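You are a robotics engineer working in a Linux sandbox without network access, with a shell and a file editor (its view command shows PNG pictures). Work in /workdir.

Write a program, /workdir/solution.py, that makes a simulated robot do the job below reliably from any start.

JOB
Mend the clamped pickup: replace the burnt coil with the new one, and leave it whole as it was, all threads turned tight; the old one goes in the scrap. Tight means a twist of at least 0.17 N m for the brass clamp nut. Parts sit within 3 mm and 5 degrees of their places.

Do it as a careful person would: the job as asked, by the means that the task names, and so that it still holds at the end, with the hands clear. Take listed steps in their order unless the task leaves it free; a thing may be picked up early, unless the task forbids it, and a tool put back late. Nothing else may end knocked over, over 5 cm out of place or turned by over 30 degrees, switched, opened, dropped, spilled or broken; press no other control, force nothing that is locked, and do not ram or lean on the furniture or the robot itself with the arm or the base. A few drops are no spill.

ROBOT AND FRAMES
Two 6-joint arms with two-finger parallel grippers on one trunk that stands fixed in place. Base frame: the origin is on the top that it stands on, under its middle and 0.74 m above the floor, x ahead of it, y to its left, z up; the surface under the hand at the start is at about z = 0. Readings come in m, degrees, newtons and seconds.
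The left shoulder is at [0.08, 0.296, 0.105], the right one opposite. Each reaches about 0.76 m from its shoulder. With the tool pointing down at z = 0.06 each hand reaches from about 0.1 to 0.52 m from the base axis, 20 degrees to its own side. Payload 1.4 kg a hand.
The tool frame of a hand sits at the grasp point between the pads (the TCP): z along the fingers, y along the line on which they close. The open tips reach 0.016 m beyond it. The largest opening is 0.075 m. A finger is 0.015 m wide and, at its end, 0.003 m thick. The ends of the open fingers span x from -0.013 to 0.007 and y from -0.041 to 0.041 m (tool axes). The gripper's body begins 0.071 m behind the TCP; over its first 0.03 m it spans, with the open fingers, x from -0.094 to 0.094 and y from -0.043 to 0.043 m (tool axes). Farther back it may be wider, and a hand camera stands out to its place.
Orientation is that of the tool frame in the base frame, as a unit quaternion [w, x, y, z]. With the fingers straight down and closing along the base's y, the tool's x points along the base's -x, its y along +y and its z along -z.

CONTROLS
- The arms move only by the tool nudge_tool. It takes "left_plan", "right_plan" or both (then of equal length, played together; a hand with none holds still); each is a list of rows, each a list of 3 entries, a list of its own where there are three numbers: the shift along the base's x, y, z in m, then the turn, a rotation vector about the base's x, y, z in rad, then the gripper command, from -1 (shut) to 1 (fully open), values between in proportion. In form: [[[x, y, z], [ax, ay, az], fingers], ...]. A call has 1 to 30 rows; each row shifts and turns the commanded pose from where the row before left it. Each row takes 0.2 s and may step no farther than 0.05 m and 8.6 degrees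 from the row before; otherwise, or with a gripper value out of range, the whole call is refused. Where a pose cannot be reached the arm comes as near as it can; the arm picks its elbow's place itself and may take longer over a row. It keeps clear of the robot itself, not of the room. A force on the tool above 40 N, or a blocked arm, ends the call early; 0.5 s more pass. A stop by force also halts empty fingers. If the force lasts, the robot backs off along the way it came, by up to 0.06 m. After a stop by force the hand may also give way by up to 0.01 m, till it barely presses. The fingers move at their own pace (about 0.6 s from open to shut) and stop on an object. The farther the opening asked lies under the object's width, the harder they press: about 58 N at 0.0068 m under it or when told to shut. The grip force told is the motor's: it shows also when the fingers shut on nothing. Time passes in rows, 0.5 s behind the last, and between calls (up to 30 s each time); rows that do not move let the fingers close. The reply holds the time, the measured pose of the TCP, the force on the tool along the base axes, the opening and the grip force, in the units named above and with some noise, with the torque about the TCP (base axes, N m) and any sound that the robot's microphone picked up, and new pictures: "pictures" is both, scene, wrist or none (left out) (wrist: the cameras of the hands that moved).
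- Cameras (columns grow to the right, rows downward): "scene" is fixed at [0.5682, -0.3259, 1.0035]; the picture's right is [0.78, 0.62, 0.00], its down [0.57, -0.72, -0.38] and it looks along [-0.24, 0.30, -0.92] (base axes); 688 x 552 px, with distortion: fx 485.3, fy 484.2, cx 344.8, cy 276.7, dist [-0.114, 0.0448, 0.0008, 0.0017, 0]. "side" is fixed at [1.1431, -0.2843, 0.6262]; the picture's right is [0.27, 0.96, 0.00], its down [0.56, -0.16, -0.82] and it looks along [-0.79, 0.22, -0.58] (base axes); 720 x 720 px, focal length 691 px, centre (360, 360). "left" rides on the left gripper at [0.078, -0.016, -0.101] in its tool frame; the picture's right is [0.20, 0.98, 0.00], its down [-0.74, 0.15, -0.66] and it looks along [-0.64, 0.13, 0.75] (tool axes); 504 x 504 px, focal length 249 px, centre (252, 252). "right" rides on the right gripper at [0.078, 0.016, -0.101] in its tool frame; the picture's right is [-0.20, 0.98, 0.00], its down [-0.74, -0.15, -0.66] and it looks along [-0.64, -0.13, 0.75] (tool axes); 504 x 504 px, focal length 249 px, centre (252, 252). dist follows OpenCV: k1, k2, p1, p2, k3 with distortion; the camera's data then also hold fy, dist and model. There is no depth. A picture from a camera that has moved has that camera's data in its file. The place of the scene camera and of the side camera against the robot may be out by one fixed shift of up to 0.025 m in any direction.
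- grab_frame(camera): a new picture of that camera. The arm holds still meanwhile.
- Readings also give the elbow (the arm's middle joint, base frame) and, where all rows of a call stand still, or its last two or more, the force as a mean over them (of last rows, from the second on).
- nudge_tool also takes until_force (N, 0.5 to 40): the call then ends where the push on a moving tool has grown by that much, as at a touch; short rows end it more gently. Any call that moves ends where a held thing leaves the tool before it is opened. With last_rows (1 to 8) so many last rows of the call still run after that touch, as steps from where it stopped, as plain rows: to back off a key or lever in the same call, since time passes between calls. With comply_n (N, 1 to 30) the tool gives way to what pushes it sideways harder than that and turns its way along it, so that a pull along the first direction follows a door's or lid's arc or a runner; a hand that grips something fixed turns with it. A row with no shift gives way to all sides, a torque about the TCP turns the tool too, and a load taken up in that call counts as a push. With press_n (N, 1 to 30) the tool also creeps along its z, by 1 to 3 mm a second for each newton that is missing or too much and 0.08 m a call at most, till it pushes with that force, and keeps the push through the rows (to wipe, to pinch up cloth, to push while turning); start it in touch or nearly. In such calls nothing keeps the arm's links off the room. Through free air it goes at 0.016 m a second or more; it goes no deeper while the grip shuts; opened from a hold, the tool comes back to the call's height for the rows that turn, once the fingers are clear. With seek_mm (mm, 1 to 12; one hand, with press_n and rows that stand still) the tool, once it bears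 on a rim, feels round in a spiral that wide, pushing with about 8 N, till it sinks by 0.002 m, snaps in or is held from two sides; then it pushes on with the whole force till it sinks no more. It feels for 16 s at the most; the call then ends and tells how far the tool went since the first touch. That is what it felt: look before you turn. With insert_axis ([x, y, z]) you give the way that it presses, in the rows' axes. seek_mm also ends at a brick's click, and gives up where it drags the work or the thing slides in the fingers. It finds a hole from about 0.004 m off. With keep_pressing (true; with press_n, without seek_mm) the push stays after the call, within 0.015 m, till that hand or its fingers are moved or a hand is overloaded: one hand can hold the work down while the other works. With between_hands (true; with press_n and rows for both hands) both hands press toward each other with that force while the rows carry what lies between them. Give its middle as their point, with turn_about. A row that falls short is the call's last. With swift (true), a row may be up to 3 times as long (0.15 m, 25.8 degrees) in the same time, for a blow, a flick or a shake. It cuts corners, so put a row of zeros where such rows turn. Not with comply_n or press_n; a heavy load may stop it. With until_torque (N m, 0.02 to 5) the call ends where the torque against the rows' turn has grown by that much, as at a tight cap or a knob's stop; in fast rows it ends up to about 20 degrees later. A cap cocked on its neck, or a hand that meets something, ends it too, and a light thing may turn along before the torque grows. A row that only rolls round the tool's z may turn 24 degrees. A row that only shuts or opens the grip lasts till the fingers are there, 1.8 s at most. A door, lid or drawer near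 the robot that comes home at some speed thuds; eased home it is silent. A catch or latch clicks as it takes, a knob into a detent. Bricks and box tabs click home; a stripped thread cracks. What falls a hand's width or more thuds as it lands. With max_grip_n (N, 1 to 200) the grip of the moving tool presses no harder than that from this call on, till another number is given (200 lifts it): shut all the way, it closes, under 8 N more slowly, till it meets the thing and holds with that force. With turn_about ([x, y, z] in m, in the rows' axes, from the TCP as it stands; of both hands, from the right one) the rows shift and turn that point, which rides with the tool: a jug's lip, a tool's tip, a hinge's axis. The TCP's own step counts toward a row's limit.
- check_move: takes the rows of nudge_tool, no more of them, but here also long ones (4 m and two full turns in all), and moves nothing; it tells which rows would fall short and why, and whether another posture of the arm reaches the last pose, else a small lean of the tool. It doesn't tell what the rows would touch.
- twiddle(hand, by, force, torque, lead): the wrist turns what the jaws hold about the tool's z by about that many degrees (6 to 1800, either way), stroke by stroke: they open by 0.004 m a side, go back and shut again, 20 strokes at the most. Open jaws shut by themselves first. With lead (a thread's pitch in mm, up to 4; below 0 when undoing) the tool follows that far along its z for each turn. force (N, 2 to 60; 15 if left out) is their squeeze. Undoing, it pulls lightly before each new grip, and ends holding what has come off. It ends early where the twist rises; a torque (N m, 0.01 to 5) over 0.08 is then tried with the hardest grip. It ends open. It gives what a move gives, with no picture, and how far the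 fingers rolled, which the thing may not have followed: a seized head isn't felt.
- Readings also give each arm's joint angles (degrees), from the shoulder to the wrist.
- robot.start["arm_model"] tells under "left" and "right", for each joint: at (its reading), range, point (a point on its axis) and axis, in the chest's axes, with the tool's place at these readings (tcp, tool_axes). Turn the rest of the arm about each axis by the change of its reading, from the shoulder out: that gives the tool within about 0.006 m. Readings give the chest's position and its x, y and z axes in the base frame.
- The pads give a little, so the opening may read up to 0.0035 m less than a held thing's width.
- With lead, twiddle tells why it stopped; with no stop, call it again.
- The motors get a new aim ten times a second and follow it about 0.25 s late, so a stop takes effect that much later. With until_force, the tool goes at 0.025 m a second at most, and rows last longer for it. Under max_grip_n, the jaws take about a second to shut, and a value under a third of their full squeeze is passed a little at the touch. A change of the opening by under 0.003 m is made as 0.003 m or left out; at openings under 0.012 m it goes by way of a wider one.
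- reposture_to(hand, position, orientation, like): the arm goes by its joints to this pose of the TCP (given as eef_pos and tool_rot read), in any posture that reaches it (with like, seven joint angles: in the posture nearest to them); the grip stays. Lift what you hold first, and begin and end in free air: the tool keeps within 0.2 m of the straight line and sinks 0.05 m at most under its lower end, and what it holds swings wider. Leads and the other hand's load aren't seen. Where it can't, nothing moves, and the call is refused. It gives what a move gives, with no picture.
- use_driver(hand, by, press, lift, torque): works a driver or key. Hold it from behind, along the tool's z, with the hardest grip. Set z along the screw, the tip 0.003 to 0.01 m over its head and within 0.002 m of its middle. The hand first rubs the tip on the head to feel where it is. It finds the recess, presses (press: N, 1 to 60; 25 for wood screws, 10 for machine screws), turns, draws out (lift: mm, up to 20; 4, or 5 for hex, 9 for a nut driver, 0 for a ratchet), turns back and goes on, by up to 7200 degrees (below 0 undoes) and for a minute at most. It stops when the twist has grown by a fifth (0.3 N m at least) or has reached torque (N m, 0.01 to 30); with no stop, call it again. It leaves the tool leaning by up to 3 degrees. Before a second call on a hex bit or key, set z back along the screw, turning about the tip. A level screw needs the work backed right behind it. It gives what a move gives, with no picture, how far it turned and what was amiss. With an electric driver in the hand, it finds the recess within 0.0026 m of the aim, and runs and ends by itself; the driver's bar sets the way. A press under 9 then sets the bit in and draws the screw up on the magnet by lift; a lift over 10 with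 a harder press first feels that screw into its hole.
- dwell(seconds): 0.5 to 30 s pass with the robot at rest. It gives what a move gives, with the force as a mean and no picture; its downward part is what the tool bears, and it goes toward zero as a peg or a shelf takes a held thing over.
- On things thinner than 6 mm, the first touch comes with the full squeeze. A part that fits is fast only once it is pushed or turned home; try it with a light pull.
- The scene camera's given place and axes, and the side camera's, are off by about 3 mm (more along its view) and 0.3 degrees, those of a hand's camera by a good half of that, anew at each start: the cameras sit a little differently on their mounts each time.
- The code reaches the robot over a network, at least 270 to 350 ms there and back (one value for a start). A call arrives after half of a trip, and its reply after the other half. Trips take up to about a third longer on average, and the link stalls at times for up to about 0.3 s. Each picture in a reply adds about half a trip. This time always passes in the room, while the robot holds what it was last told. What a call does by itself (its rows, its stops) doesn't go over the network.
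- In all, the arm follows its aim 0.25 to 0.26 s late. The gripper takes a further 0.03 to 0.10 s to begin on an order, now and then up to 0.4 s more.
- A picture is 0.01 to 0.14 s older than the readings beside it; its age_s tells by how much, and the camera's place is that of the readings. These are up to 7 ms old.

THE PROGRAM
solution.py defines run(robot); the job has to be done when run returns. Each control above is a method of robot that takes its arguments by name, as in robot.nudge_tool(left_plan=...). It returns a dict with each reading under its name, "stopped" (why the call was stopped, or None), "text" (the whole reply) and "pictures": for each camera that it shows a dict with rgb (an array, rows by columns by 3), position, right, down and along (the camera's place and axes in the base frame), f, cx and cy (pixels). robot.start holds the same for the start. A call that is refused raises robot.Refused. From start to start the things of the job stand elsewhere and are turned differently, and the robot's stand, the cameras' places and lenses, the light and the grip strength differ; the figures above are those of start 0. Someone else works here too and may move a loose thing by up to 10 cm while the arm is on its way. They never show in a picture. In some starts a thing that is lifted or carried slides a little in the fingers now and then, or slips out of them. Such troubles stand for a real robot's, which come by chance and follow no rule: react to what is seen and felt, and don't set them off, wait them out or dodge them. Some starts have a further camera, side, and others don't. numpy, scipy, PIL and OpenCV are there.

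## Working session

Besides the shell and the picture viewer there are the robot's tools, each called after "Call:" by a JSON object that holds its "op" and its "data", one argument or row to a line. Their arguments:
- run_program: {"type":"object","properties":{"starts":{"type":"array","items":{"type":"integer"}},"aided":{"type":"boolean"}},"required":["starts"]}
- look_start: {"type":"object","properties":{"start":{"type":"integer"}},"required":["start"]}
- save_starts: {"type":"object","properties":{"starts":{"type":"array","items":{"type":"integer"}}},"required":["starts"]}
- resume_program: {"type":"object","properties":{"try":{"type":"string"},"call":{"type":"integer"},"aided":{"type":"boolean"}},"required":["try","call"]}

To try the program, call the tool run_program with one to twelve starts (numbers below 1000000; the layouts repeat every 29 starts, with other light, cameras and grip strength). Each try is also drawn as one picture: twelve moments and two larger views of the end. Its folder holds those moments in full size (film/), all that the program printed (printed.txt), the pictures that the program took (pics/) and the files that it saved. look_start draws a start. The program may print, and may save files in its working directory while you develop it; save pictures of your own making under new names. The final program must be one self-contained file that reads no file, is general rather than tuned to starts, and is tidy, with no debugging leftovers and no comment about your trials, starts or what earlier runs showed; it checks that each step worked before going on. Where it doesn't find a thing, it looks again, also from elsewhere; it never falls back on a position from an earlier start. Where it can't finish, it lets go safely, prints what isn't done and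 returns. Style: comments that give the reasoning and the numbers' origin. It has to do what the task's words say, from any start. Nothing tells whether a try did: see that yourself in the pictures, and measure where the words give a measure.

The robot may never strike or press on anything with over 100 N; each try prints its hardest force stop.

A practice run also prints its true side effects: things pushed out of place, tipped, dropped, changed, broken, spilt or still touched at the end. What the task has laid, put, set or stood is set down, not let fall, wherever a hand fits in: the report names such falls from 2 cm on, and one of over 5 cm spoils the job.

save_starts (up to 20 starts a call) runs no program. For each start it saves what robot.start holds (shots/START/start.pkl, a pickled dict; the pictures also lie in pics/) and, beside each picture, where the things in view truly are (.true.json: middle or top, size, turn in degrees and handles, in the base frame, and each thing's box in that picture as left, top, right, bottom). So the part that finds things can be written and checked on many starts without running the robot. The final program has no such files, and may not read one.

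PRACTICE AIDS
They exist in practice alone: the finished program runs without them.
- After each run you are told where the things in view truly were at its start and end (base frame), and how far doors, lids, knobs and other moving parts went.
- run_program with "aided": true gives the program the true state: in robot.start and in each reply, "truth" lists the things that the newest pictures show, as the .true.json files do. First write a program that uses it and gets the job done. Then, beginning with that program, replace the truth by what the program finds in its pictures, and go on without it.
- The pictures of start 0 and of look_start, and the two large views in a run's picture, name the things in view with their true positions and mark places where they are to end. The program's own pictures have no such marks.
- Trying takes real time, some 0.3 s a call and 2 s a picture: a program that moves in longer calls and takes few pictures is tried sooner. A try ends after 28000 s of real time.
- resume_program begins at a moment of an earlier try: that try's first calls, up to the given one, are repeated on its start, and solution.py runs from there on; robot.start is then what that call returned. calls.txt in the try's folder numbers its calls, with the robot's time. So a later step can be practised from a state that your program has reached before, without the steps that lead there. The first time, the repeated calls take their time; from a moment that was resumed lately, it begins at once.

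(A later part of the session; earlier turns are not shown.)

```bash
cd /workdir && ls && wc -l src/*.py && cat src/e_arm.py
```

```text
__pycache__
aims.py
awk.json
ba.py
build.py
cal.pkl
coil_seated.png
coilcheck.py
coilcheck2.py
col.py
dev.py
dev2.py
drops.json
ed.py
elbows.py
faces.pkl
fing.py
fing2.py
fing3.py
fing4.py
fit_near.py
geo.py
ik_near.py
iktest.py
kin0.py
lay.py
lay2.py
lean233.py
lg.sh
lib.py
m1.png
m232.png
m241.png
m_leaf.png
m_nut204.png
m_tray203.png
m_tray203b.png
misses.py
mont.py
mtray.png
ortho.py
pics
porch.py
rep.py
rep241.png
rep241.py
rep241b.py
resume.json
runs
seated.pkl
shots
show.py
sol_019.py
sol_029.py
sol_035.py
sol_042.py
sol_049.py
solution.py
src
src_015
src_018
src_029
start0
stub_awkward.py
stub_drops.py
stub_full.py
stub_inject.py
stub_near.py
stub_paths.py
stub_phantom.py
stub_resume.py
stub_scrap.py
stub_text.py
t1.py
t10.py
t11.py
t12.py
t13.py
t14.py
t15.py
t16.py
t2.py
t3.py
t4.py
t5.py
t6.py
t7.py
t8.py
t9.py
tq.sh
tray_fit.py
tray_fit2.py
tray_plan.py
traycases.pkl
traytest.py
traytest2.py
tv.py
unused.py
v
v1.png
   12 src/a_head.py
  204 src/b_geometry.py
  103 src/c_things.py
  190 src/d_vision.py
  278 src/e_arm.py
 1020 src/f_job.py
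 1807 total
# ---------------------------------------------------------------- an arm

FULL_OPENING, FULL_GRIP = 0.075, 200
TIP = 0.016  # how far the fingertips reach beyond the TCP
ROW_TURN = np.radians(8.3)  # just under the limit for a row
DOWN = frame(axes=np.diag([-1.0, 1.0, -1.0]))
EASY_REACH = 0.33  # distance from a shoulder at which an upright hand has room to spare
TUCKED = (-28, 108, 78, 90, 0)  # joints 2 to 6 with the hand 0.2 m up and 0.18 m from the shoulder
LEAST_BEND = 29  # the elbow is straight at 14 degrees; near that, its friction reads as a force of 40 N

# Corners of a shut finger's outline in the tool frame: inner edge (0, 1), tip (2), outer edge (3),
# and where that ends on the finger nearer to the camera (4) and on the farther one (5).
FINGER = np.array([[-48.6, 3.0, -27.7], [-12.5, 0.8, 12.3], [4.0, 4.1, 16.8],
                   [4.1, 8.8, -10.1], [6.4, 24.1, -51.9], [0.6, 27.9, -44.1]]) / 1000
BODY_ROW = 345  # the gripper's body fills a hand picture from this row down


def hand_points(opening):
    """Points in the tool frame that outline the fingers and the gripper's body."""
    half = opening / 2
    finger = np.r_[np.linspace([-0.013, half + 0.003, TIP], [-0.072, half + 0.02, -0.055], 10),
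                   np.linspace([-0.013, half, TIP], [-0.075, half + 0.004, -0.055], 10),
                   np.linspace([0.007, half + 0.004, TIP], [0.005, half + 0.009, -0.01], 4),
                   np.linspace([0.005, half + 0.009, -0.01], [0.008, half + 0.028, -0.05], 6)]
    body = grid(np.linspace(-0.094, 0.094, 11), np.linspace(-0.043, 0.043, 5), [-0.071, -0.1]).reshape(-1, 3)
    return np.r_[finger, finger * [1, -1, 1], body]


class Mishap(Exception):
    """A step did not work out; it may be tried again."""


class Arm:
    """One arm with its gripper and camera.

    The joints read a few degrees off. `offsets` holds the estimate of that, and all poses
    that go in and out of this class are corrected by it.
    """

    def __init__(self, robot, side):
        self.robot, self.side, self.reply = robot, side, robot.start
        model = robot.start["arm_model"][side]
        chest = frame(robot.start["chest position"], np.transpose(robot.start["chest axes"]))
        self.moving = np.ptp(model["range"], axis=1) > 0
        axes = np.array(model["axis"])[self.moving] @ chest[:3, :3].T
        self.axes = axes / norm(axes, axis=1, keepdims=True)
        self.pivots = moved(chest, model["point"])[self.moving]
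        self.rest = np.array(model["at"])[self.moving]
        self.rest_pose = chest @ frame(model["tcp"], rotation(rotation_vector(np.transpose(model["tool_axes"]))))
        self.limits = np.array(model["range"])[self.moving].T
        self.limits[0, 2] = LEAST_BEND
        self.offsets = np.zeros(6)
        self.calibrated = False
        self.mount = inv(self.read_pose) @ camera_pose(robot.start["pictures"][side])
        self.mount_checks = []
        self.aim = self.read_pose
        self.opening = self.reading("gripper_width")
        self.home = self.angles
        self.held = self.grasp = None  # the thing in the fingers and its pose in the tool frame
        self.snags = []  # poses at which the hand has been stopped or has missed

    def reading(self, name):
        return self.reply[f"{self.side}_{name}"]

    @property
    def angles(self):
        return np.array(self.reading("joint angles"))[self.moving]

    @property
    def read_pose(self):
        return frame(self.reading("eef_pos"), Rotation.from_quat(np.roll(self.reading("tool_rot"), -1)).as_matrix())

    @property
    def pose(self):
        return self.corrected(self.read_pose, self.angles, self.offsets)

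    def corrected(self, read_pose, angles, offsets):
        (plain, true), _ = self.forward(np.array([angles, angles + offsets]))
        return true @ inv(plain) @ read_pose

    def forward(self, angles):
        """Tool poses and their Jacobians for rows of joint angles."""
        poses = np.tile(np.eye(4), (len(angles), 1, 1))
        link, axes, pivots = poses.copy(), [], []
        for axis, pivot, turn in zip(self.axes, self.pivots, np.radians(angles - self.rest).T):
            axes.append(poses[:, :3, :3] @ axis)
            pivots.append(poses[:, :3, :3] @ pivot + poses[:, :3, 3])
            link[:, :3, :3] = rotation(turn[:, None] * axis)
            link[:, :3, 3] = pivot - link[:, :3, :3] @ pivot
            poses = poses @ link
        poses = poses @ self.rest_pose
        columns = [np.c_[np.cross(axis, poses[:, :3, 3] - pivot), axis] for axis, pivot in zip(axes, pivots)]
        return poses, np.stack(columns, axis=2)

    def solve(self, goals, margin=4.0):
        """Joint angles for tool poses, and whether each is reached `margin` degrees inside the limits."""
        goals = np.asarray(goals)
        # Start facing the goal, with the wrist's last two joints in the middle of their ranges.
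        angles = np.tile(np.r_[self.rest[:4], 90, 0], (len(goals), 1))
        away, at_rest = goals[:, :2, 3] - self.pivots[0, :2], self.rest_pose[:2, 3] - self.pivots[0, :2]
        angles[:, 0] += np.degrees(np.arctan2(away[:, 1], away[:, 0]) - np.arctan2(at_rest[1], at_rest[0])) * self.axes[0, 2]
        weights = np.repeat([1, 0.15], 3)  # a radian counts as much as the hand is long
        for _ in range(30):
            poses, slopes = self.forward(angles + self.offsets)
            turn = Rotation.from_matrix(goals[:, :3, :3] @ poses[:, :3, :3].transpose(0, 2, 1)).as_rotvec()
            error, slopes = np.c_[goals[:, :3, 3] - poses[:, :3, 3], turn] * weights, slopes * weights[:, None]
            if abs(error).max() < 2e-5:
                break
            across = slopes.transpose(0, 2, 1)
            change = np.degrees(np.linalg.solve(across @ slopes + 1e-4 * np.eye(6), across @ error[..., None])[..., 0])
            change /= np.maximum(1, abs(change).max(axis=1, keepdims=True) / 15)
            angles = np.clip(angles + change, self.limits[0] + margin, self.limits[1] - margin)
        return angles, norm(error, axis=1) < 0.001

    def rows_to(self, goals, start, stride, swing=ROW_TURN):
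        """Rows that lead the command from `start` through the goals, and the pose they end at."""
        angles, _ = self.solve(goals, 0)
        plain, true = self.forward(angles)[0], self.forward(angles + self.offsets)[0]
        rows = []
        for pose in plain @ inv(true) @ np.asarray(goals):
            shift, turn = pose[:3, 3] - start[:3, 3], rotation_vector(pose @ inv(start))
            count = int(max(norm(shift) / stride, norm(turn) / swing)) + 1
            rows += [self.row(shift / count, turn / count)] * count
            start = pose
        return rows, start

    def row(self, shift=(0, 0, 0), turn=(0, 0, 0)):
        fingers = np.clip(2 * self.opening / FULL_OPENING - 1, -1, 1)
        return [[float(value) for value in shift], [float(value) for value in turn], float(fingers)]

    def play(self, rows, **options):
        """Run rows; returns whether they were cut short."""
        for first in range(0, len(rows), 30):
            self.reply = self.robot.nudge_tool(**{f"{self.side}_plan": rows[first:first + 30]}, **options)
            cut_short = bool(self.reply["stopped"]) or "out of reach" in self.reply["text"]
            if cut_short:
                self.aim = self.read_pose
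                break
        if self.held and ("left the tool" in self.reply["text"] or self.reading("gripper_width") < 0.3 * self.held.width):
            lost, self.held = self.held, None
            lost.pose, lost.astray = None, True
            raise Mishap(f"the {lost.name} slipped out of the fingers")
        return cut_short

    def move(self, *goals, stride=0.03, bound=False, **options):
        """Move through the goals; returns whether the move was cut short.

        A free hand steps from where it is, which takes out the joints' lag. One that is `bound`
        by something fixed steps from its last command, so that the push does not build up.
        """
        rows, self.aim = self.rows_to(goals, self.aim if bound else self.read_pose, stride)
        return self.play(rows + [self.row()], **options)

    def settle(self, goal, within=0.0007):
        """Friction holds the joints off their aim, so step again by what is missing."""
        for _ in range(4):
            if self.move(goal, stride=0.015):
                self.snags.append(goal)
                raise Mishap(f"the {self.side} hand was stopped short of its aim")
            missing = goal[:3, 3] - self.pose[:3, 3]
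            if self.reading("contact_force")[2] > 10 and missing[2] < 0:  # it stands on something: ease off
                self.move(lifted(self.pose, 0.004))
                break
            if norm(missing) < within:
                break

    def route(self, goal, height):
        """Up to `height`, across on the joints' own arc, which keeps the roll in range, and down."""
        start = self.pose
        (end,), (reached,) = self.solve([goal], 0)
        if not reached:
            self.snags.append(goal)
            raise Mishap(f"the {self.side} arm cannot reach where it has to go")
        count = 2 + int(abs(end - self.angles).max() / 7)
        poses = self.forward(np.linspace(self.angles, end, count) + self.offsets)[0]
        poses[:, 2, 3] = np.linspace(max(start[2, 3], height), max(goal[2, 3], height), count)
        angles, _ = self.solve(self.drawn_in(poses[int(start[2, 3] > height):]), 1)
        return [*self.forward(angles + self.offsets)[0], goal]  # where a joint is at its end, the hand gives way

    def drawn_in(self, poses):
        """The poses, moved toward the shoulder where they would stretch the arm."""
        poses = np.array(poses)
        for _ in range(8):
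            stretched = ~self.solve(poses, 1)[1] & (norm(poses[:, :2, 3] - self.pivots[0, :2], axis=1) > EASY_REACH)
            if not stretched.any():
                break
            poses[stretched, :2, 3] += 0.015 * (self.pivots[0, :2] - poses[stretched, :2, 3])
        return poses

    def is_clear(self, *goals):
        """The robot's own check of poses, which knows of its mast, its base and the other arm."""
        angles, _ = self.solve(goals[:1], 0)
        halfway = self.pose_at(*(angles[0] + self.angles) / 2)  # keeps the roll's direction
        rows, _ = self.rows_to([lifted(halfway, 0.02), *goals], self.read_pose, np.inf, np.inf)
        verdict = self.robot.check_move(**{f"{self.side}_plan": rows}).get(f"{self.side} hand would fall short", "")
        return set(re.findall(r"\d+", verdict.split("(")[0])) <= {"1"}

    def pose_at(self, *angles):
        return self.forward(np.array([angles]) + self.offsets)[0][0]

    @property
    def at_home(self):
        return abs(self.angles - self.home).max() < 5

    def travel(self, goal, height):
        """The start pose may be close beside something tall, so the arm tucks in before it swings away."""
        if self.at_home:
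            self.cross(self.pose_at(self.home[0], *TUCKED), height)
        self.cross(goal, height)

    def go_home(self, height):
        if not self.at_home:
            self.cross(self.pose_at(self.home[0], *TUCKED), height)
            self.cross(self.pose_at(*self.home), height)

    def cross(self, goal, height):
        self.move(*self.route(goal, height), stride=0.035)
        if "robot's body" in self.reply["text"]:  # farther ahead there is room to swing round
            ahead = level(x=0.08)
            start, end = (lifted(pose, max(0, height - pose[2, 3])) for pose in (self.pose, goal))
            if not self.move(start, ahead @ start):
                self.move(*self.route(ahead @ end, height), end, goal)
        if self.reply["stopped"] or norm((goal - self.pose)[:3, 3]) > 0.025:  # it may trail by a centimetre
            self.snags.append(goal)
            raise Mishap(f"the {self.side} hand was stopped on its way")

    def open(self, opening):
        self.opening, self.held = min(opening, FULL_OPENING), None
        self.play([self.row()] * 2)

    def shut(self, force):
        self.opening = 0.0
        self.play([self.row()] * 3, max_grip_n=force)
        return self.reading("gripper_width")

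    def finger_outlines(self):
        """Both fingers' corners, the one on the camera's side first."""
        corners = FINGER + [0, self.reading("gripper_width") / 2, 0]
        near = np.sign(self.mount[1, 3])
        return corners[[0, 1, 2, 3, 4]] * [1, near, 1], corners[[0, 1, 2, 3, 5]] * [1, -near, 1]

    def look(self):
        picture = self.robot.grab_frame(camera=self.side)["pictures"][self.side]
        if len(self.mount_checks) < 5 and self.reading("gripper_width") > FULL_OPENING - 0.001:
            self.check_mount(View(picture, self.mount))
        pose = self.pose
        view = View(picture, pose @ self.mount)
        view.clear[BODY_ROW:] = 0
        for corners in self.finger_outlines():
            roots = [corners[4] + [0.005, 0, -0.025], corners[4] * [0, 1, 0] + [-0.07, 0, -0.07], [-0.07, corners[0, 1], -0.05]]
            view.blank(moved(pose, np.r_[corners, roots]))
        return view

    def check_mount(self, view):
        """The camera sits a millimetre or two off its given place; the open fingers show where."""
        wires = [Wire(part) for corners in self.finger_outlines() for part in (corners[:2], corners[2:])]
        seen, match = fit(view, wires, np.eye(4), np.eye(4), spread(2, 2, 0.1, 0.1), reaches=(8, 6, 4, 3, 2, 1.5))
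        if match > 0.75:
            self.mount_checks.append(self.mount[:3, 3] - seen[:3, 3])
            self.mount = frame(np.median(self.mount_checks, axis=0), self.mount[:3, :3])

    def calibrate(self, sightings):
        """Find the joint offsets with which all sightings show one level thing standing on the bench.

        A sighting is the read pose, the joint angles and the thing's pose in the tool frame.
        Backlash leaves about 1.2 mm and 0.5 degrees unexplained; offsets are about 2 degrees.
        """
        def misfit(values):
            errors = [untwist(inv(self.corrected(read_pose, angles, values[:6])) @ level(*values[6:8], 0, values[8]) @ inv(seen))
                      / spread(1.2, 1.2, 0.5, 0.5) for read_pose, angles, seen in sightings]
            return np.concatenate(errors + [values[:6] / 2])

        first = sightings[0][0] @ sightings[0][2]
        values = least_squares(misfit, np.r_[self.offsets, first[:2, 3], yaw_of(first)], loss="soft_l1", f_scale=2).x
        self.offsets = values[:6]
        return level(*values[6:8], 0, values[8])
```

```bash
cd /workdir && sed -n 1,420p src/f_job.py
```

```text
# ---------------------------------------------------------------- the job

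TRAVEL = 0.105  # TCP height at which a held part clears the studs by 2 cm
GRIP = 40  # N for carrying and for running the nuts
TRIES = 10  # for each step
HOVER = 0.05  # the hand looks at a part from so far over its grip
PLAY = 0.022  # how much wider than a part the fingers open
PAD = np.array([-0.002, 0, TIP])  # middle of the pads' ends in the tool frame
CLEAR, SURE, LIKELY = 0.75, 0.6, 0.35  # shares of matching edges; glare can wash out half of them
TIGHT = 0.34  # N m as read: twice what is asked, as the wrist's friction adds up to 0.1
ELBOW_ROOM = 0.14  # the robot lets a gripper's body come about so near to the axis of an arm's base


def turned(pose, yaw):
    return pose @ level(yaw=yaw)


def turned_like(pose, other):
    """The pose or its half turn, whichever points more nearly as the other does."""
    return turned(pose, 180 * (abs(wrapped(yaw_of(pose) - yaw_of(other))) > 90))


def levelled(pose):
    return level(*pose[:3, 3], yaw_of(pose))


def grip_pose(height, yaw=0.0, pitch=0.0, lean=0.0):
    """The tool's pose in a thing's frame, with the fingertips `height` over its underside."""
    axes = Rotation.from_euler("ZXY", [yaw, lean, pitch], degrees=True).as_matrix()
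    return frame(UP * height, axes) @ DOWN @ frame(-PAD)


def nut_grip(nut, yaw=0.0):
    """The fingertips hold a nut 3.5 mm up its side, clear of the bar, and a little higher when slanted."""
    return grip_pose(0.0035 + 0.004 * np.sin(np.radians(nut.slant)), yaw, nut.slant)


def is_square(grip):
    """Whether a grip is nearly upright, with the pads flat on the thing's sides."""
    return tilt_of(grip) > 165 and abs(grip[2, 1]) < 0.05


class Job:
    def __init__(self, robot):
        self.robot = robot
        self.arms = [Arm(robot, "left"), Arm(robot, "right")]
        self.cameras = [camera for camera in ("scene", "side") if camera in robot.start["pictures"]]
        self.arm = None  # the one that works at the jig
        self.jig, self.tray = Thing("jig", [JIG], not_bench), Thing("scrap tray", [TRAY], red_plastic)
        self.burnt = Thing("burnt coil", COILS, scorched, (0, 0, 0.025), 0.012)
        self.coil = Thing("new coil", COILS, orange, (0, 0, 0.025), 0.012)
        self.cover = Thing("cover", COVERS, cream, (0, 0, 0.025), 0.013)
        self.bar = Thing("clamp bar", BARS, blue_paint, (0, 0, 0.043), 0.023)
        self.nuts = [Thing("clamp nut", NUTS, brass, (x, 0, 0.053), 0.013) for x in (-STUD_X, STUD_X)]
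        self.parts = [self.burnt, self.coil, self.cover, self.bar, *self.nuts]
        self.fitted = {part: part.seat for part in self.parts if part is not self.coil}  # poses on the jig
        self.scene_shift = np.zeros(3)
        self.bench_views = []
        self.turns = dict.fromkeys(self.nuts, 0.0)  # how far each nut has been counted off the bar
        self.roll_ranges = {}
        self.surveyed = False

    def other(self, arm):
        return self.arms[arm is self.arms[0]]

    def nearer_arm(self, thing):
        return min(self.arms, key=lambda arm: norm(arm.pivots[0, :2] - thing.pose[:2, 3]))

    # ------------------------------------------------------------ finding things

    def fixed_view(self, camera):
        picture = self.robot.grab_frame(camera=camera)["pictures"][camera]
        return View(picture, frame(self.scene_shift * (camera == "scene")) @ camera_pose(picture))

    def jig_shape(self, without=None):
        shape = list(JIG)
        if self.cover not in self.fitted:
            shape += MAGNETS + PINS
        for part, pose in self.fitted.items():
            if part is not without:
                shape += placed(part.shape, pose)
        return shape

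    def spot(self, view, thing, low=(0, -0.6), high=(0.95, 0.6)):
        """The best place for a thing in a wide view and its merit, which is about 1.8 for a clear sight."""
        found = []
        for shape in reversed(thing.shapes if thing.astray else [thing.shape]):
            thing.lie(shape)
            for pose, merit in patches(view, thing, low, high, 5):
                if merit > 0.3 and self.is_possible(view, thing, pose):
                    pose, match = locate(view, self.jig_shape() if thing is self.jig else shape, pose, spread(6, 1, 0.5, 4))
                    if thing is self.jig:  # glare may leave nothing of it but the outline
                        match = (match + fit(view, JIG[:1], pose, pose, spread(2, 1, 0.5, 2), reaches=(2, 1.5))[1]) / 2
                    found.append((pose, merit + match))
        return max(found, key=lambda pair: pair[1], default=(None, 0))

    def taken(self, view, pose, thing):
        """Whether what shows at this pose is another part of the same shape."""
        top = moved(pose, UP * thing.height)
        width = thing.width * view.focal[0] / norm(top - view.pose[:3, 3])
        return any(norm(view.pixels(moved(other.pose, UP * other.height)) - view.pixels(top)) < 0.7 * width
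                   for other in self.parts if other is not thing and other.shapes is thing.shapes and other.pose is not None)

    def outlooks(self):
        """Views of the bench: the fixed cameras', then more with each arm swung to the middle."""
        yield from map(self.fixed_view, self.cameras)
        for arm in self.arms:
            self.make_way(arm)
            inward = -45 * np.sign(arm.pivots[0, 1])
            for roll in (0, 70, -70):
                goal = level(*arm.pivots[0, :2], 0.16, inward) @ level(0.28, yaw=roll) @ DOWN
                if arm.is_clear(goal):
                    arm.travel(goal, TRAVEL)
                    yield arm.look()
                    if roll == 0:
                        yield from map(self.fixed_view, self.cameras)

    def find(self, thing):
        """Search the bench. A poorer sight counts only after every outlook has been tried."""
        best = (None, 0)
        for view in self.outlooks():
            best = max(best, self.spot(view, thing), key=lambda pair: pair[1])
            if best[1] > 1.5:
                break
        if best[1] < 1.15:
            thing.astray = thing in self.parts
            raise Mishap(f"the {thing.name} is nowhere to be seen")
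        thing.pose = levelled(best[0])

    def is_possible(self, view, thing, pose):
        """Rule out fits that are seen edge on, as those match any line, or that lie in or on another thing."""
        eye = moved(inv(pose), view.pose[:3, 3])
        in_jig = thing is not self.jig and self.jig.pose is not None and self.jig.lies_under(pose, 0) and pose[2, 3] < 0.012
        too_steep = tilt_of(pose) > (45 if thing.astray else 30)
        return eye[2] > 0.25 * norm(eye) and not (too_steep or in_jig or self.taken(view, pose, thing))

    def sighting(self, arm, view, thing, guess, doubt, without=None):
        """A thing's best pose near a guess, and how well it matches."""
        others = [block for part in (arm.held, without) if part for block in placed(part.shape, part.pose)]
        if thing is self.jig:
            pose, match = locate(view, self.jig_shape(without), guess, doubt, others)
        else:
            jig = placed(self.jig_shape(), self.jig.pose) if self.jig.pose is not None else []
            pose, match = locate(view, thing.shape, guess, doubt, others + jig)
            match += 0.25 * colour_match(view, thing, pose) - 0.05  # shadow takes away edges, but hardly the colour
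            if thing.astray and jig and is_phantom(view, thing, pose, jig):
                match = 0
        return pose, match * self.is_possible(view, thing, pose)

    def see(self, arm, view, thing, near, without=None):
        """Place a thing in a hand picture; `near` says that it was seen from close by before."""
        if thing.astray:
            return self.see_fallen(arm, view, thing)
        # One picture tells depth and tilt poorly, so a calibrated arm is trusted for them.
        last = levelled(thing.pose) if tilt_of(thing.pose) < 7 else thing.pose
        height, tilt = (2, 0.6) if arm.calibrated else (3, 3)
        if arm.calibrated and thing is self.jig:
            last[2, 3], height, tilt = 0, 0.6, 0.25
        pose, match = self.sighting(arm, view, thing, last, spread(2.5, height, tilt, 1.5), without)
        stayed = match > (LIKELY if near else (LIKELY + SURE) / 2) and norm(pose[:3, 3] - last[:3, 3]) < 0.006
        if match < (SURE if stayed else CLEAR):
            floor = last[2, 3] * (last[2, 3] > 0.015 and thing in self.parts)
            guesses = [guess for guess, merit in patches(view, thing, last[:2, 3] - 0.2, last[:2, 3] + 0.2, 3, floor)
                       if merit > 0.4 and self.is_possible(view, thing, guess)]
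            doubt = {self.jig: spread(12, height if arm.calibrated else 6, tilt, 5),
                     self.tray: spread(15, 12, 3, 5)}.get(thing, spread(12, 5, 8, 0.1 if thing.round else 5))
            for guess in [last] + guesses:
                if match < SURE or (match < CLEAR and norm(guess[:3, 3] - pose[:3, 3]) < 0.05):
                    other, better = self.sighting(arm, view, thing, turned_like(guess, last), doubt, without)
                    if better > max(match + 0.1, SURE):
                        pose, match, stayed = other, better, False
        self.note("see", thing, view, pose, match)
        if match < SURE and not stayed:
            return False
        self.relocate(thing, levelled(pose) if thing is self.tray else pose)
        return True

    def see_fallen(self, arm, view, part):
        """Place a part that may lie any way up, on the bench or on the jig, flat or leaning."""
        last, found = part.pose, [(0, part.shape, part.pose)]
        for floors in ((), (0.003, 0.022, 0.04, 0.055)):
            for shape in part.shapes:
                part.lie(shape)
                guesses = [] if floors else [last]
                for floor in floors:
                    guesses += [turned_like(guess, last) for guess, merit
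                                in patches(view, part, last[:2, 3] - 0.2, last[:2, 3] + 0.2, 5, floor)
                                if merit > 0.25 and self.is_possible(view, part, guess)
                                and (floor < BOARD_TOP or self.jig.lies_under(guess, 0.02))][:2]
                for guess in guesses:
                    doubt = spread(6, 5, 8, 0.1 if part.round else 5) * [1, 1, 1, 2.5 if floors else 1, 1, 1]
                    pose, match = self.sighting(arm, view, part, guess, doubt)
                    found.append((match - tilt_of(pose) / 400, shape, pose))  # lying flat is likelier
            match, shape, pose = max(found, key=lambda entry: entry[0])
            if match > 0.9:
                break
        part.lie(shape)
        self.note("see", part, view, pose, match)
        if match > SURE:
            part.pose = pose
        return match > SURE

    def relocate(self, thing, pose):
        thing.pose = pose
        if thing is self.jig:
            for part, place in self.fitted.items():
                part.pose = pose @ place

    def see_jig(self, view, without=None):
        if not self.see(self.arm, view, self.jig, True, without):
            self.jig.pose = None
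            raise Mishap("the jig is not where it was")
        if self.bar in self.fitted:  # the nuts drag the bar about, so the jig's own edges tell best where its studs are
            others = [Placed(part.shape[0], part.pose) for part in (*self.fitted, self.arm.held) if part]
            standing = level(*self.jig.pose[:2, 3], 0, yaw_of(self.jig.pose))
            pose, match = fit(view, JIG, self.jig.pose, standing, spread(2.5, 0.6, 0.25, 1.5), others)
            if match > SURE:
                self.relocate(self.jig, pose)

    def see_held(self, arm, view):
        """The pads fix a held thing sideways; along them it may have slid or tipped.

        Edges behind it can draw a fit aside, so only a clearly better one replaces the last.
        """
        thing = arm.held
        pose = last = arm.pose @ arm.grasp
        match = max(fit(view, thing.shape, last, last, spread(0.001, 0.001, 0.001, 0.001), reaches=(2,))[1], LIKELY - 0.1)
        doubt = np.r_[0.003, 0.001, 0.003, np.radians([1.5, 3 if thing.round else 5, 1.5])]
        for widening in (1, np.array([3, 1, 2, 1, 3, 1])):
            other, better = locate(view, thing.shape, last, doubt * widening)
            if better > match + 0.1:
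                pose, match = other, better
            if match > SURE:
                break
        self.note("held", thing, view, pose, match)
        thing.pose, arm.grasp = pose, inv(arm.pose) @ pose

    def see_fitted(self, view, part):
        """Measure how a part sits on the jig; returns its pose in the jig's frame, or None if it is not there."""
        self.see_jig(view, without=part)
        others = placed(self.jig_shape(without=part)[len(JIG):], self.jig.pose)
        doubt = spread(0.4, 2.5, 0.4, 0.1) if part.round else spread(1.5, 2.5, 1.5, 1.5)
        pose, match = locate(view, part.shape, part.pose, doubt, others)
        self.note("fitted", part, view, pose, match)
        if match < LIKELY:
            return None
        place = inv(self.jig.pose) @ pose
        # A nut is free only along its stud; the other parts lie flat and have some play sideways.
        self.fitted[part] = (level(*part.seat[:2, 3], np.clip(place[2, 3] - part.seat[2, 3], 0, THREAD_LENGTH) + part.seat[2, 3])
                             if part.round else level(*place[:2, 3], part.seat[2, 3], yaw_of(place)))
        return place

    def note(self, *args):
        pass

    # ------------------------------------------------------------ choosing poses and places

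    def headroom(self, points, without):
        """Height of points over the bench and over all that lies on it."""
        blocks = placed(self.jig_shape(without), self.jig.pose) if self.jig.pose is not None else []
        for thing in (self.tray, *self.parts):
            if thing.pose is not None and thing is not without and thing not in self.fitted:
                blocks += placed(thing.shape[:1], thing.pose)
        bench = min(0, without.pose[2, 3])  # the arm's errors can make it seem a little lower
        return np.min([points[..., 2] - bench] + [block.headroom(points) for block in blocks], axis=0)

    def elbow_room(self, points):
        """How far the points are from the arms' bases and from the mast, which is 3 cm slimmer."""
        return np.min([norm(points[..., :2], axis=-1) + 0.03,
                       *(norm(points[..., :2] - arm.pivots[0, :2], axis=-1) for arm in self.arms)], axis=0)

    def choose(self, arm, goals, costs, check=True, onward=(), hover=0.0):
        """Index of the cheapest tool pose that the arm can come down on and go `onward` from, or None.

        A wrist rolled far round, an arm stretched far out and a gripper close to the robot add to the cost.
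        """
        def like(blocked):
            """Poses within 3 cm and 25 degrees of a blocked one are likely to be blocked too."""
            return ((norm(goals[:, :2, 3] - blocked[:2, 3], axis=1) < 0.03)
                    & (norm(rotation_vector(inv(blocked) @ goals), axis=1) < 0.44))

        goals = np.array(goals)
        angles, reached = arm.solve(goals)
        costs = costs + (angles[:, 5] / 120) ** 4 + (np.maximum(0, 45 - angles[:, 2]) / 8) ** 2
        costs += 100 * np.maximum(0, ELBOW_ROOM - self.elbow_room(goals[:, :3, 3] - 0.06 * goals[:, :3, 2]))
        costs += 3 * sum(map(like, arm.snags))
        costs[~reached] = np.inf
        for _ in range(20):
            index = costs.argmin()
            if costs[index] == np.inf:
                break
            above = arm.drawn_in([lifted(goals[index], max(hover, TRAVEL - goals[index][2, 3]))])
            poses = [*above, goals[index], *(goals[index] @ step for step in onward)]
            if arm.solve(above, 0)[1].all() and (not check or arm.is_clear(*poses)):
                return index
            costs += 3 * like(goals[index])
            costs[index] = np.inf
        return None

    def best_grip(self, arm, thing, check=True):
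        """The tool's pose in the thing's frame for taking it, or None; far things need a slanted hand."""
        gaps = [0.003 if thing in self.fitted else 0.002] * (not thing.sideways) + [0.4 * thing.height] * thing.astray
        options = grid(gaps, np.arange(0, 360, 30 if thing.round else 180), steps(40, 10), steps(12, 6)).reshape(-1, 4)
        grips = [grip_pose(gap + 0.01 * np.sin(np.radians(abs(pitch))) + 0.025 * np.sin(np.radians(abs(lean))), yaw, pitch, lean)
                 for gap, yaw, pitch, lean in options]
        goals = [thing.pose @ grip for grip in grips]
        points = hand_points(thing.width + PLAY)
        room = self.headroom(np.array([moved(goal, points[points[:, 2] < 0.01]) for goal in goals]), thing).min(axis=1)
        costs = abs(options - [0, 0, min(thing.slant, 10), 0]) @ [100, 0, 1 / 20, 1 / 4] + 500 * np.maximum(0, 0.006 - room)
        if thing.grip is not None:  # the grip it came off with puts it back the same way round
            costs = costs + np.array([norm(rotation_vector(inv(thing.grip) @ grip)) for grip in grips]) / 3
        index = self.choose(arm, goals, costs, check=check, hover=HOVER)
        return None if index is None else grips[index]

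    def free_places(self, thing, near, yaw, beyond=0.0):
        """Level poses on bare mat or bare board with room for the fingers, nearest first.

        Those with so much more room `beyond` both ends of the thing come before all others.
        """
        cell = 0.005
        points = grid(np.arange(0, 0.65, cell), np.arange(-0.6, 0.6, cell), 0)[:, :, 0]
        fresh = self.fixed_view("scene")
        views = self.bench_views + [fresh]
        votes = [np.nansum([view.share(colour, points + UP * height) for view in views], axis=0)
                 for colour, height in ((mat, 0), (board, BOARD_TOP))]
        surfaces = [(votes[0] > 0) & (votes[1] == 0), (votes[1] > 0) & (votes[0] == 0)]
        # What is neither and wider than any thing of the job may be tall: the leaflet, an arm's base.
        wide = cv2.getStructuringElement(cv2.MORPH_ELLIPSE, (23, 23))
        tall = cv2.morphologyEx(np.uint8(votes[0] + votes[1] == 0), cv2.MORPH_OPEN, wide)
        away = cv2.distanceTransform(1 - tall, cv2.DIST_L2, 5) * cell > 0.1
        away &= (points[..., 0] > ELBOW_ROOM) & (self.elbow_room(points) > ELBOW_ROOM + 0.01)
        used = np.zeros(points.shape[:2], bool)
        for colour in (orange, red_plastic):
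            used |= cv2.erode(np.uint8(fresh.share(colour, points + UP * 0.015) == 1), np.ones((3, 3))) > 0
        for other in (self.jig, self.tray, *self.parts):
            if other is not thing and other.pose is not None:
                margin = 0.02 if other is self.jig else 0.008
                local = abs(moved(inv(other.pose), points))
                used |= (local[..., 0] < other.length / 2 + margin) & (local[..., 1] < other.width / 2 + margin)
        # A part that lies well away from the robot is still within reach after it has rolled or been shifted.
        remoteness = norm(points[..., :2] - near, axis=2) + 4 * np.maximum(0, ELBOW_ROOM + 0.085 - self.elbow_room(points))
        places, width = [], max(thing.width, thing.height)
        for surface, height in zip(surfaces, (0, BOARD_TOP)):
            solid = cv2.morphologyEx(np.uint8(surface), cv2.MORPH_CLOSE, np.ones((2, 2)))
            room = cv2.distanceTransform(solid * ~used, cv2.DIST_L2, 5) * cell
            for turn in steps(0 if thing.round else 90, 22.5):
                heading = level(yaw=yaw + turn)[:2, 0]
                fits, roomy = (np.min([np.roll(room, np.rint(along * heading / cell).astype(int), axis=(0, 1))
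                                       for along in np.linspace(-reach, reach, 9)], axis=0) > width / 2 + 0.015
                               for reach in (thing.length - width) / 2 + np.array([0, beyond]))
                fits &= away & (room > width / 2 + 0.022)
                costs = remoteness + abs(turn) / 2000 - roomy
                for (x, y, _), cost in zip(points[::3, ::3][fits[::3, ::3]], costs[::3, ::3][fits[::3, ::3]]):
                    places.append((cost, x, y, height, yaw + turn))
        self.note("map", surfaces, away, used)
        return [level(*place[1:]) for place in sorted(places)]

    # ------------------------------------------------------------ taking and setting down

    def make_way(self, arm):
        """Send the other arm back to where it stood at the start, which is known to be clear."""
        other = self.other(arm)
        if other.held:
            self.park(other, other)
        other.go_home(TRAVEL + 0.02)

    def lose(self, part):
        self.fitted.pop(part, None)
        part.pose, part.astray = None, True

    def clasp(self, arm, thing):
        """Shut the fingers on a thing, with looks on the way down."""
        self.make_way(arm)
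        on_jig, near, drags = thing in self.fitted, False, 0
        for _ in range(15):
            grip = self.best_grip(arm, thing)
            if grip is None:
                raise Mishap(f"the {arm.side} hand cannot get at the {thing.name}")
            thing.grip, goal = grip, thing.pose @ grip
            arm.opening = thing.width + PLAY
            near = near and norm(rotation_vector(inv(arm.pose) @ goal)) < 0.6
            room = self.headroom(moved(goal, hand_points(arm.opening)), thing).min()
            if near and room < -0.003 and thing.astray and arm.calibrated and drags < 3:
                self.drag_clear(arm, thing)
                near, drags = False, drags + 1
            elif near:
                arm.settle(lifted(goal, max(thing.height, -room) + 0.006), 0.002)
            else:
                arm.travel(*arm.drawn_in([lifted(goal, HOVER - min(room, 0))]), TRAVEL)
            view, before, shape = arm.look(), thing.pose, thing.shape
            if on_jig:
                self.see_jig(view)
            elif not self.see(arm, view, thing, near):
                thing.pose = None
                raise Mishap(f"the {thing.name} is not where it was")
            change = untwist(inv(before) @ thing.pose)
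            if near and norm(change[:3]) < 0.006 and thing.shape is shape:
                break
            near = norm(change[:3]) < 0.035 and abs(change[5]) < 0.3 and thing.shape is shape
        else:
            raise Mishap(f"the {thing.name} does not hold still in the pictures")
        arm.settle(thing.pose @ grip, 0.0012)
        if thing.astray and not self.jig.lies_under(thing.pose, 0.02):  # its height is less sure, so feel for the bench
            arm.move(lifted(arm.pose, -0.009), stride=0.003, until_force=4)
            arm.move(lifted(arm.pose, 0.002))
        if abs(arm.shut(GRIP) + 0.001 - thing.width) > 0.004:
            arm.snags.append(arm.pose)
            self.lose(thing)
            raise Mishap(f"the fingers missed the {thing.name}")

    def drag_clear(self, arm, part):
        """Press the shut fingertips on a part that lies against another thing, and draw it to where there is room."""
        needed = moved(levelled(part.pose), grid(steps(part.length / 2, 0.004), steps(part.width / 2 + 0.02, 0.004), 0.002))
        shift = max((0.03 * level(yaw=yaw)[:3, 0] for yaw in range(0, 360, 15)),
                    key=lambda shift: np.mean(self.headroom(np.array([needed + shift / 2, needed + shift]), part) > 0))
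        touch = frame(moved(part.pose, UP * part.height)) @ grip_pose(0, yaw_of(arm.pose @ DOWN))
        arm.opening = 0.0
        arm.move(lifted(touch, 0.03))
        arm.settle(lifted(touch, 0.005), 0.002)
        rows, _ = arm.rows_to([frame(shift) @ arm.pose], arm.read_pose, 0.003)
```

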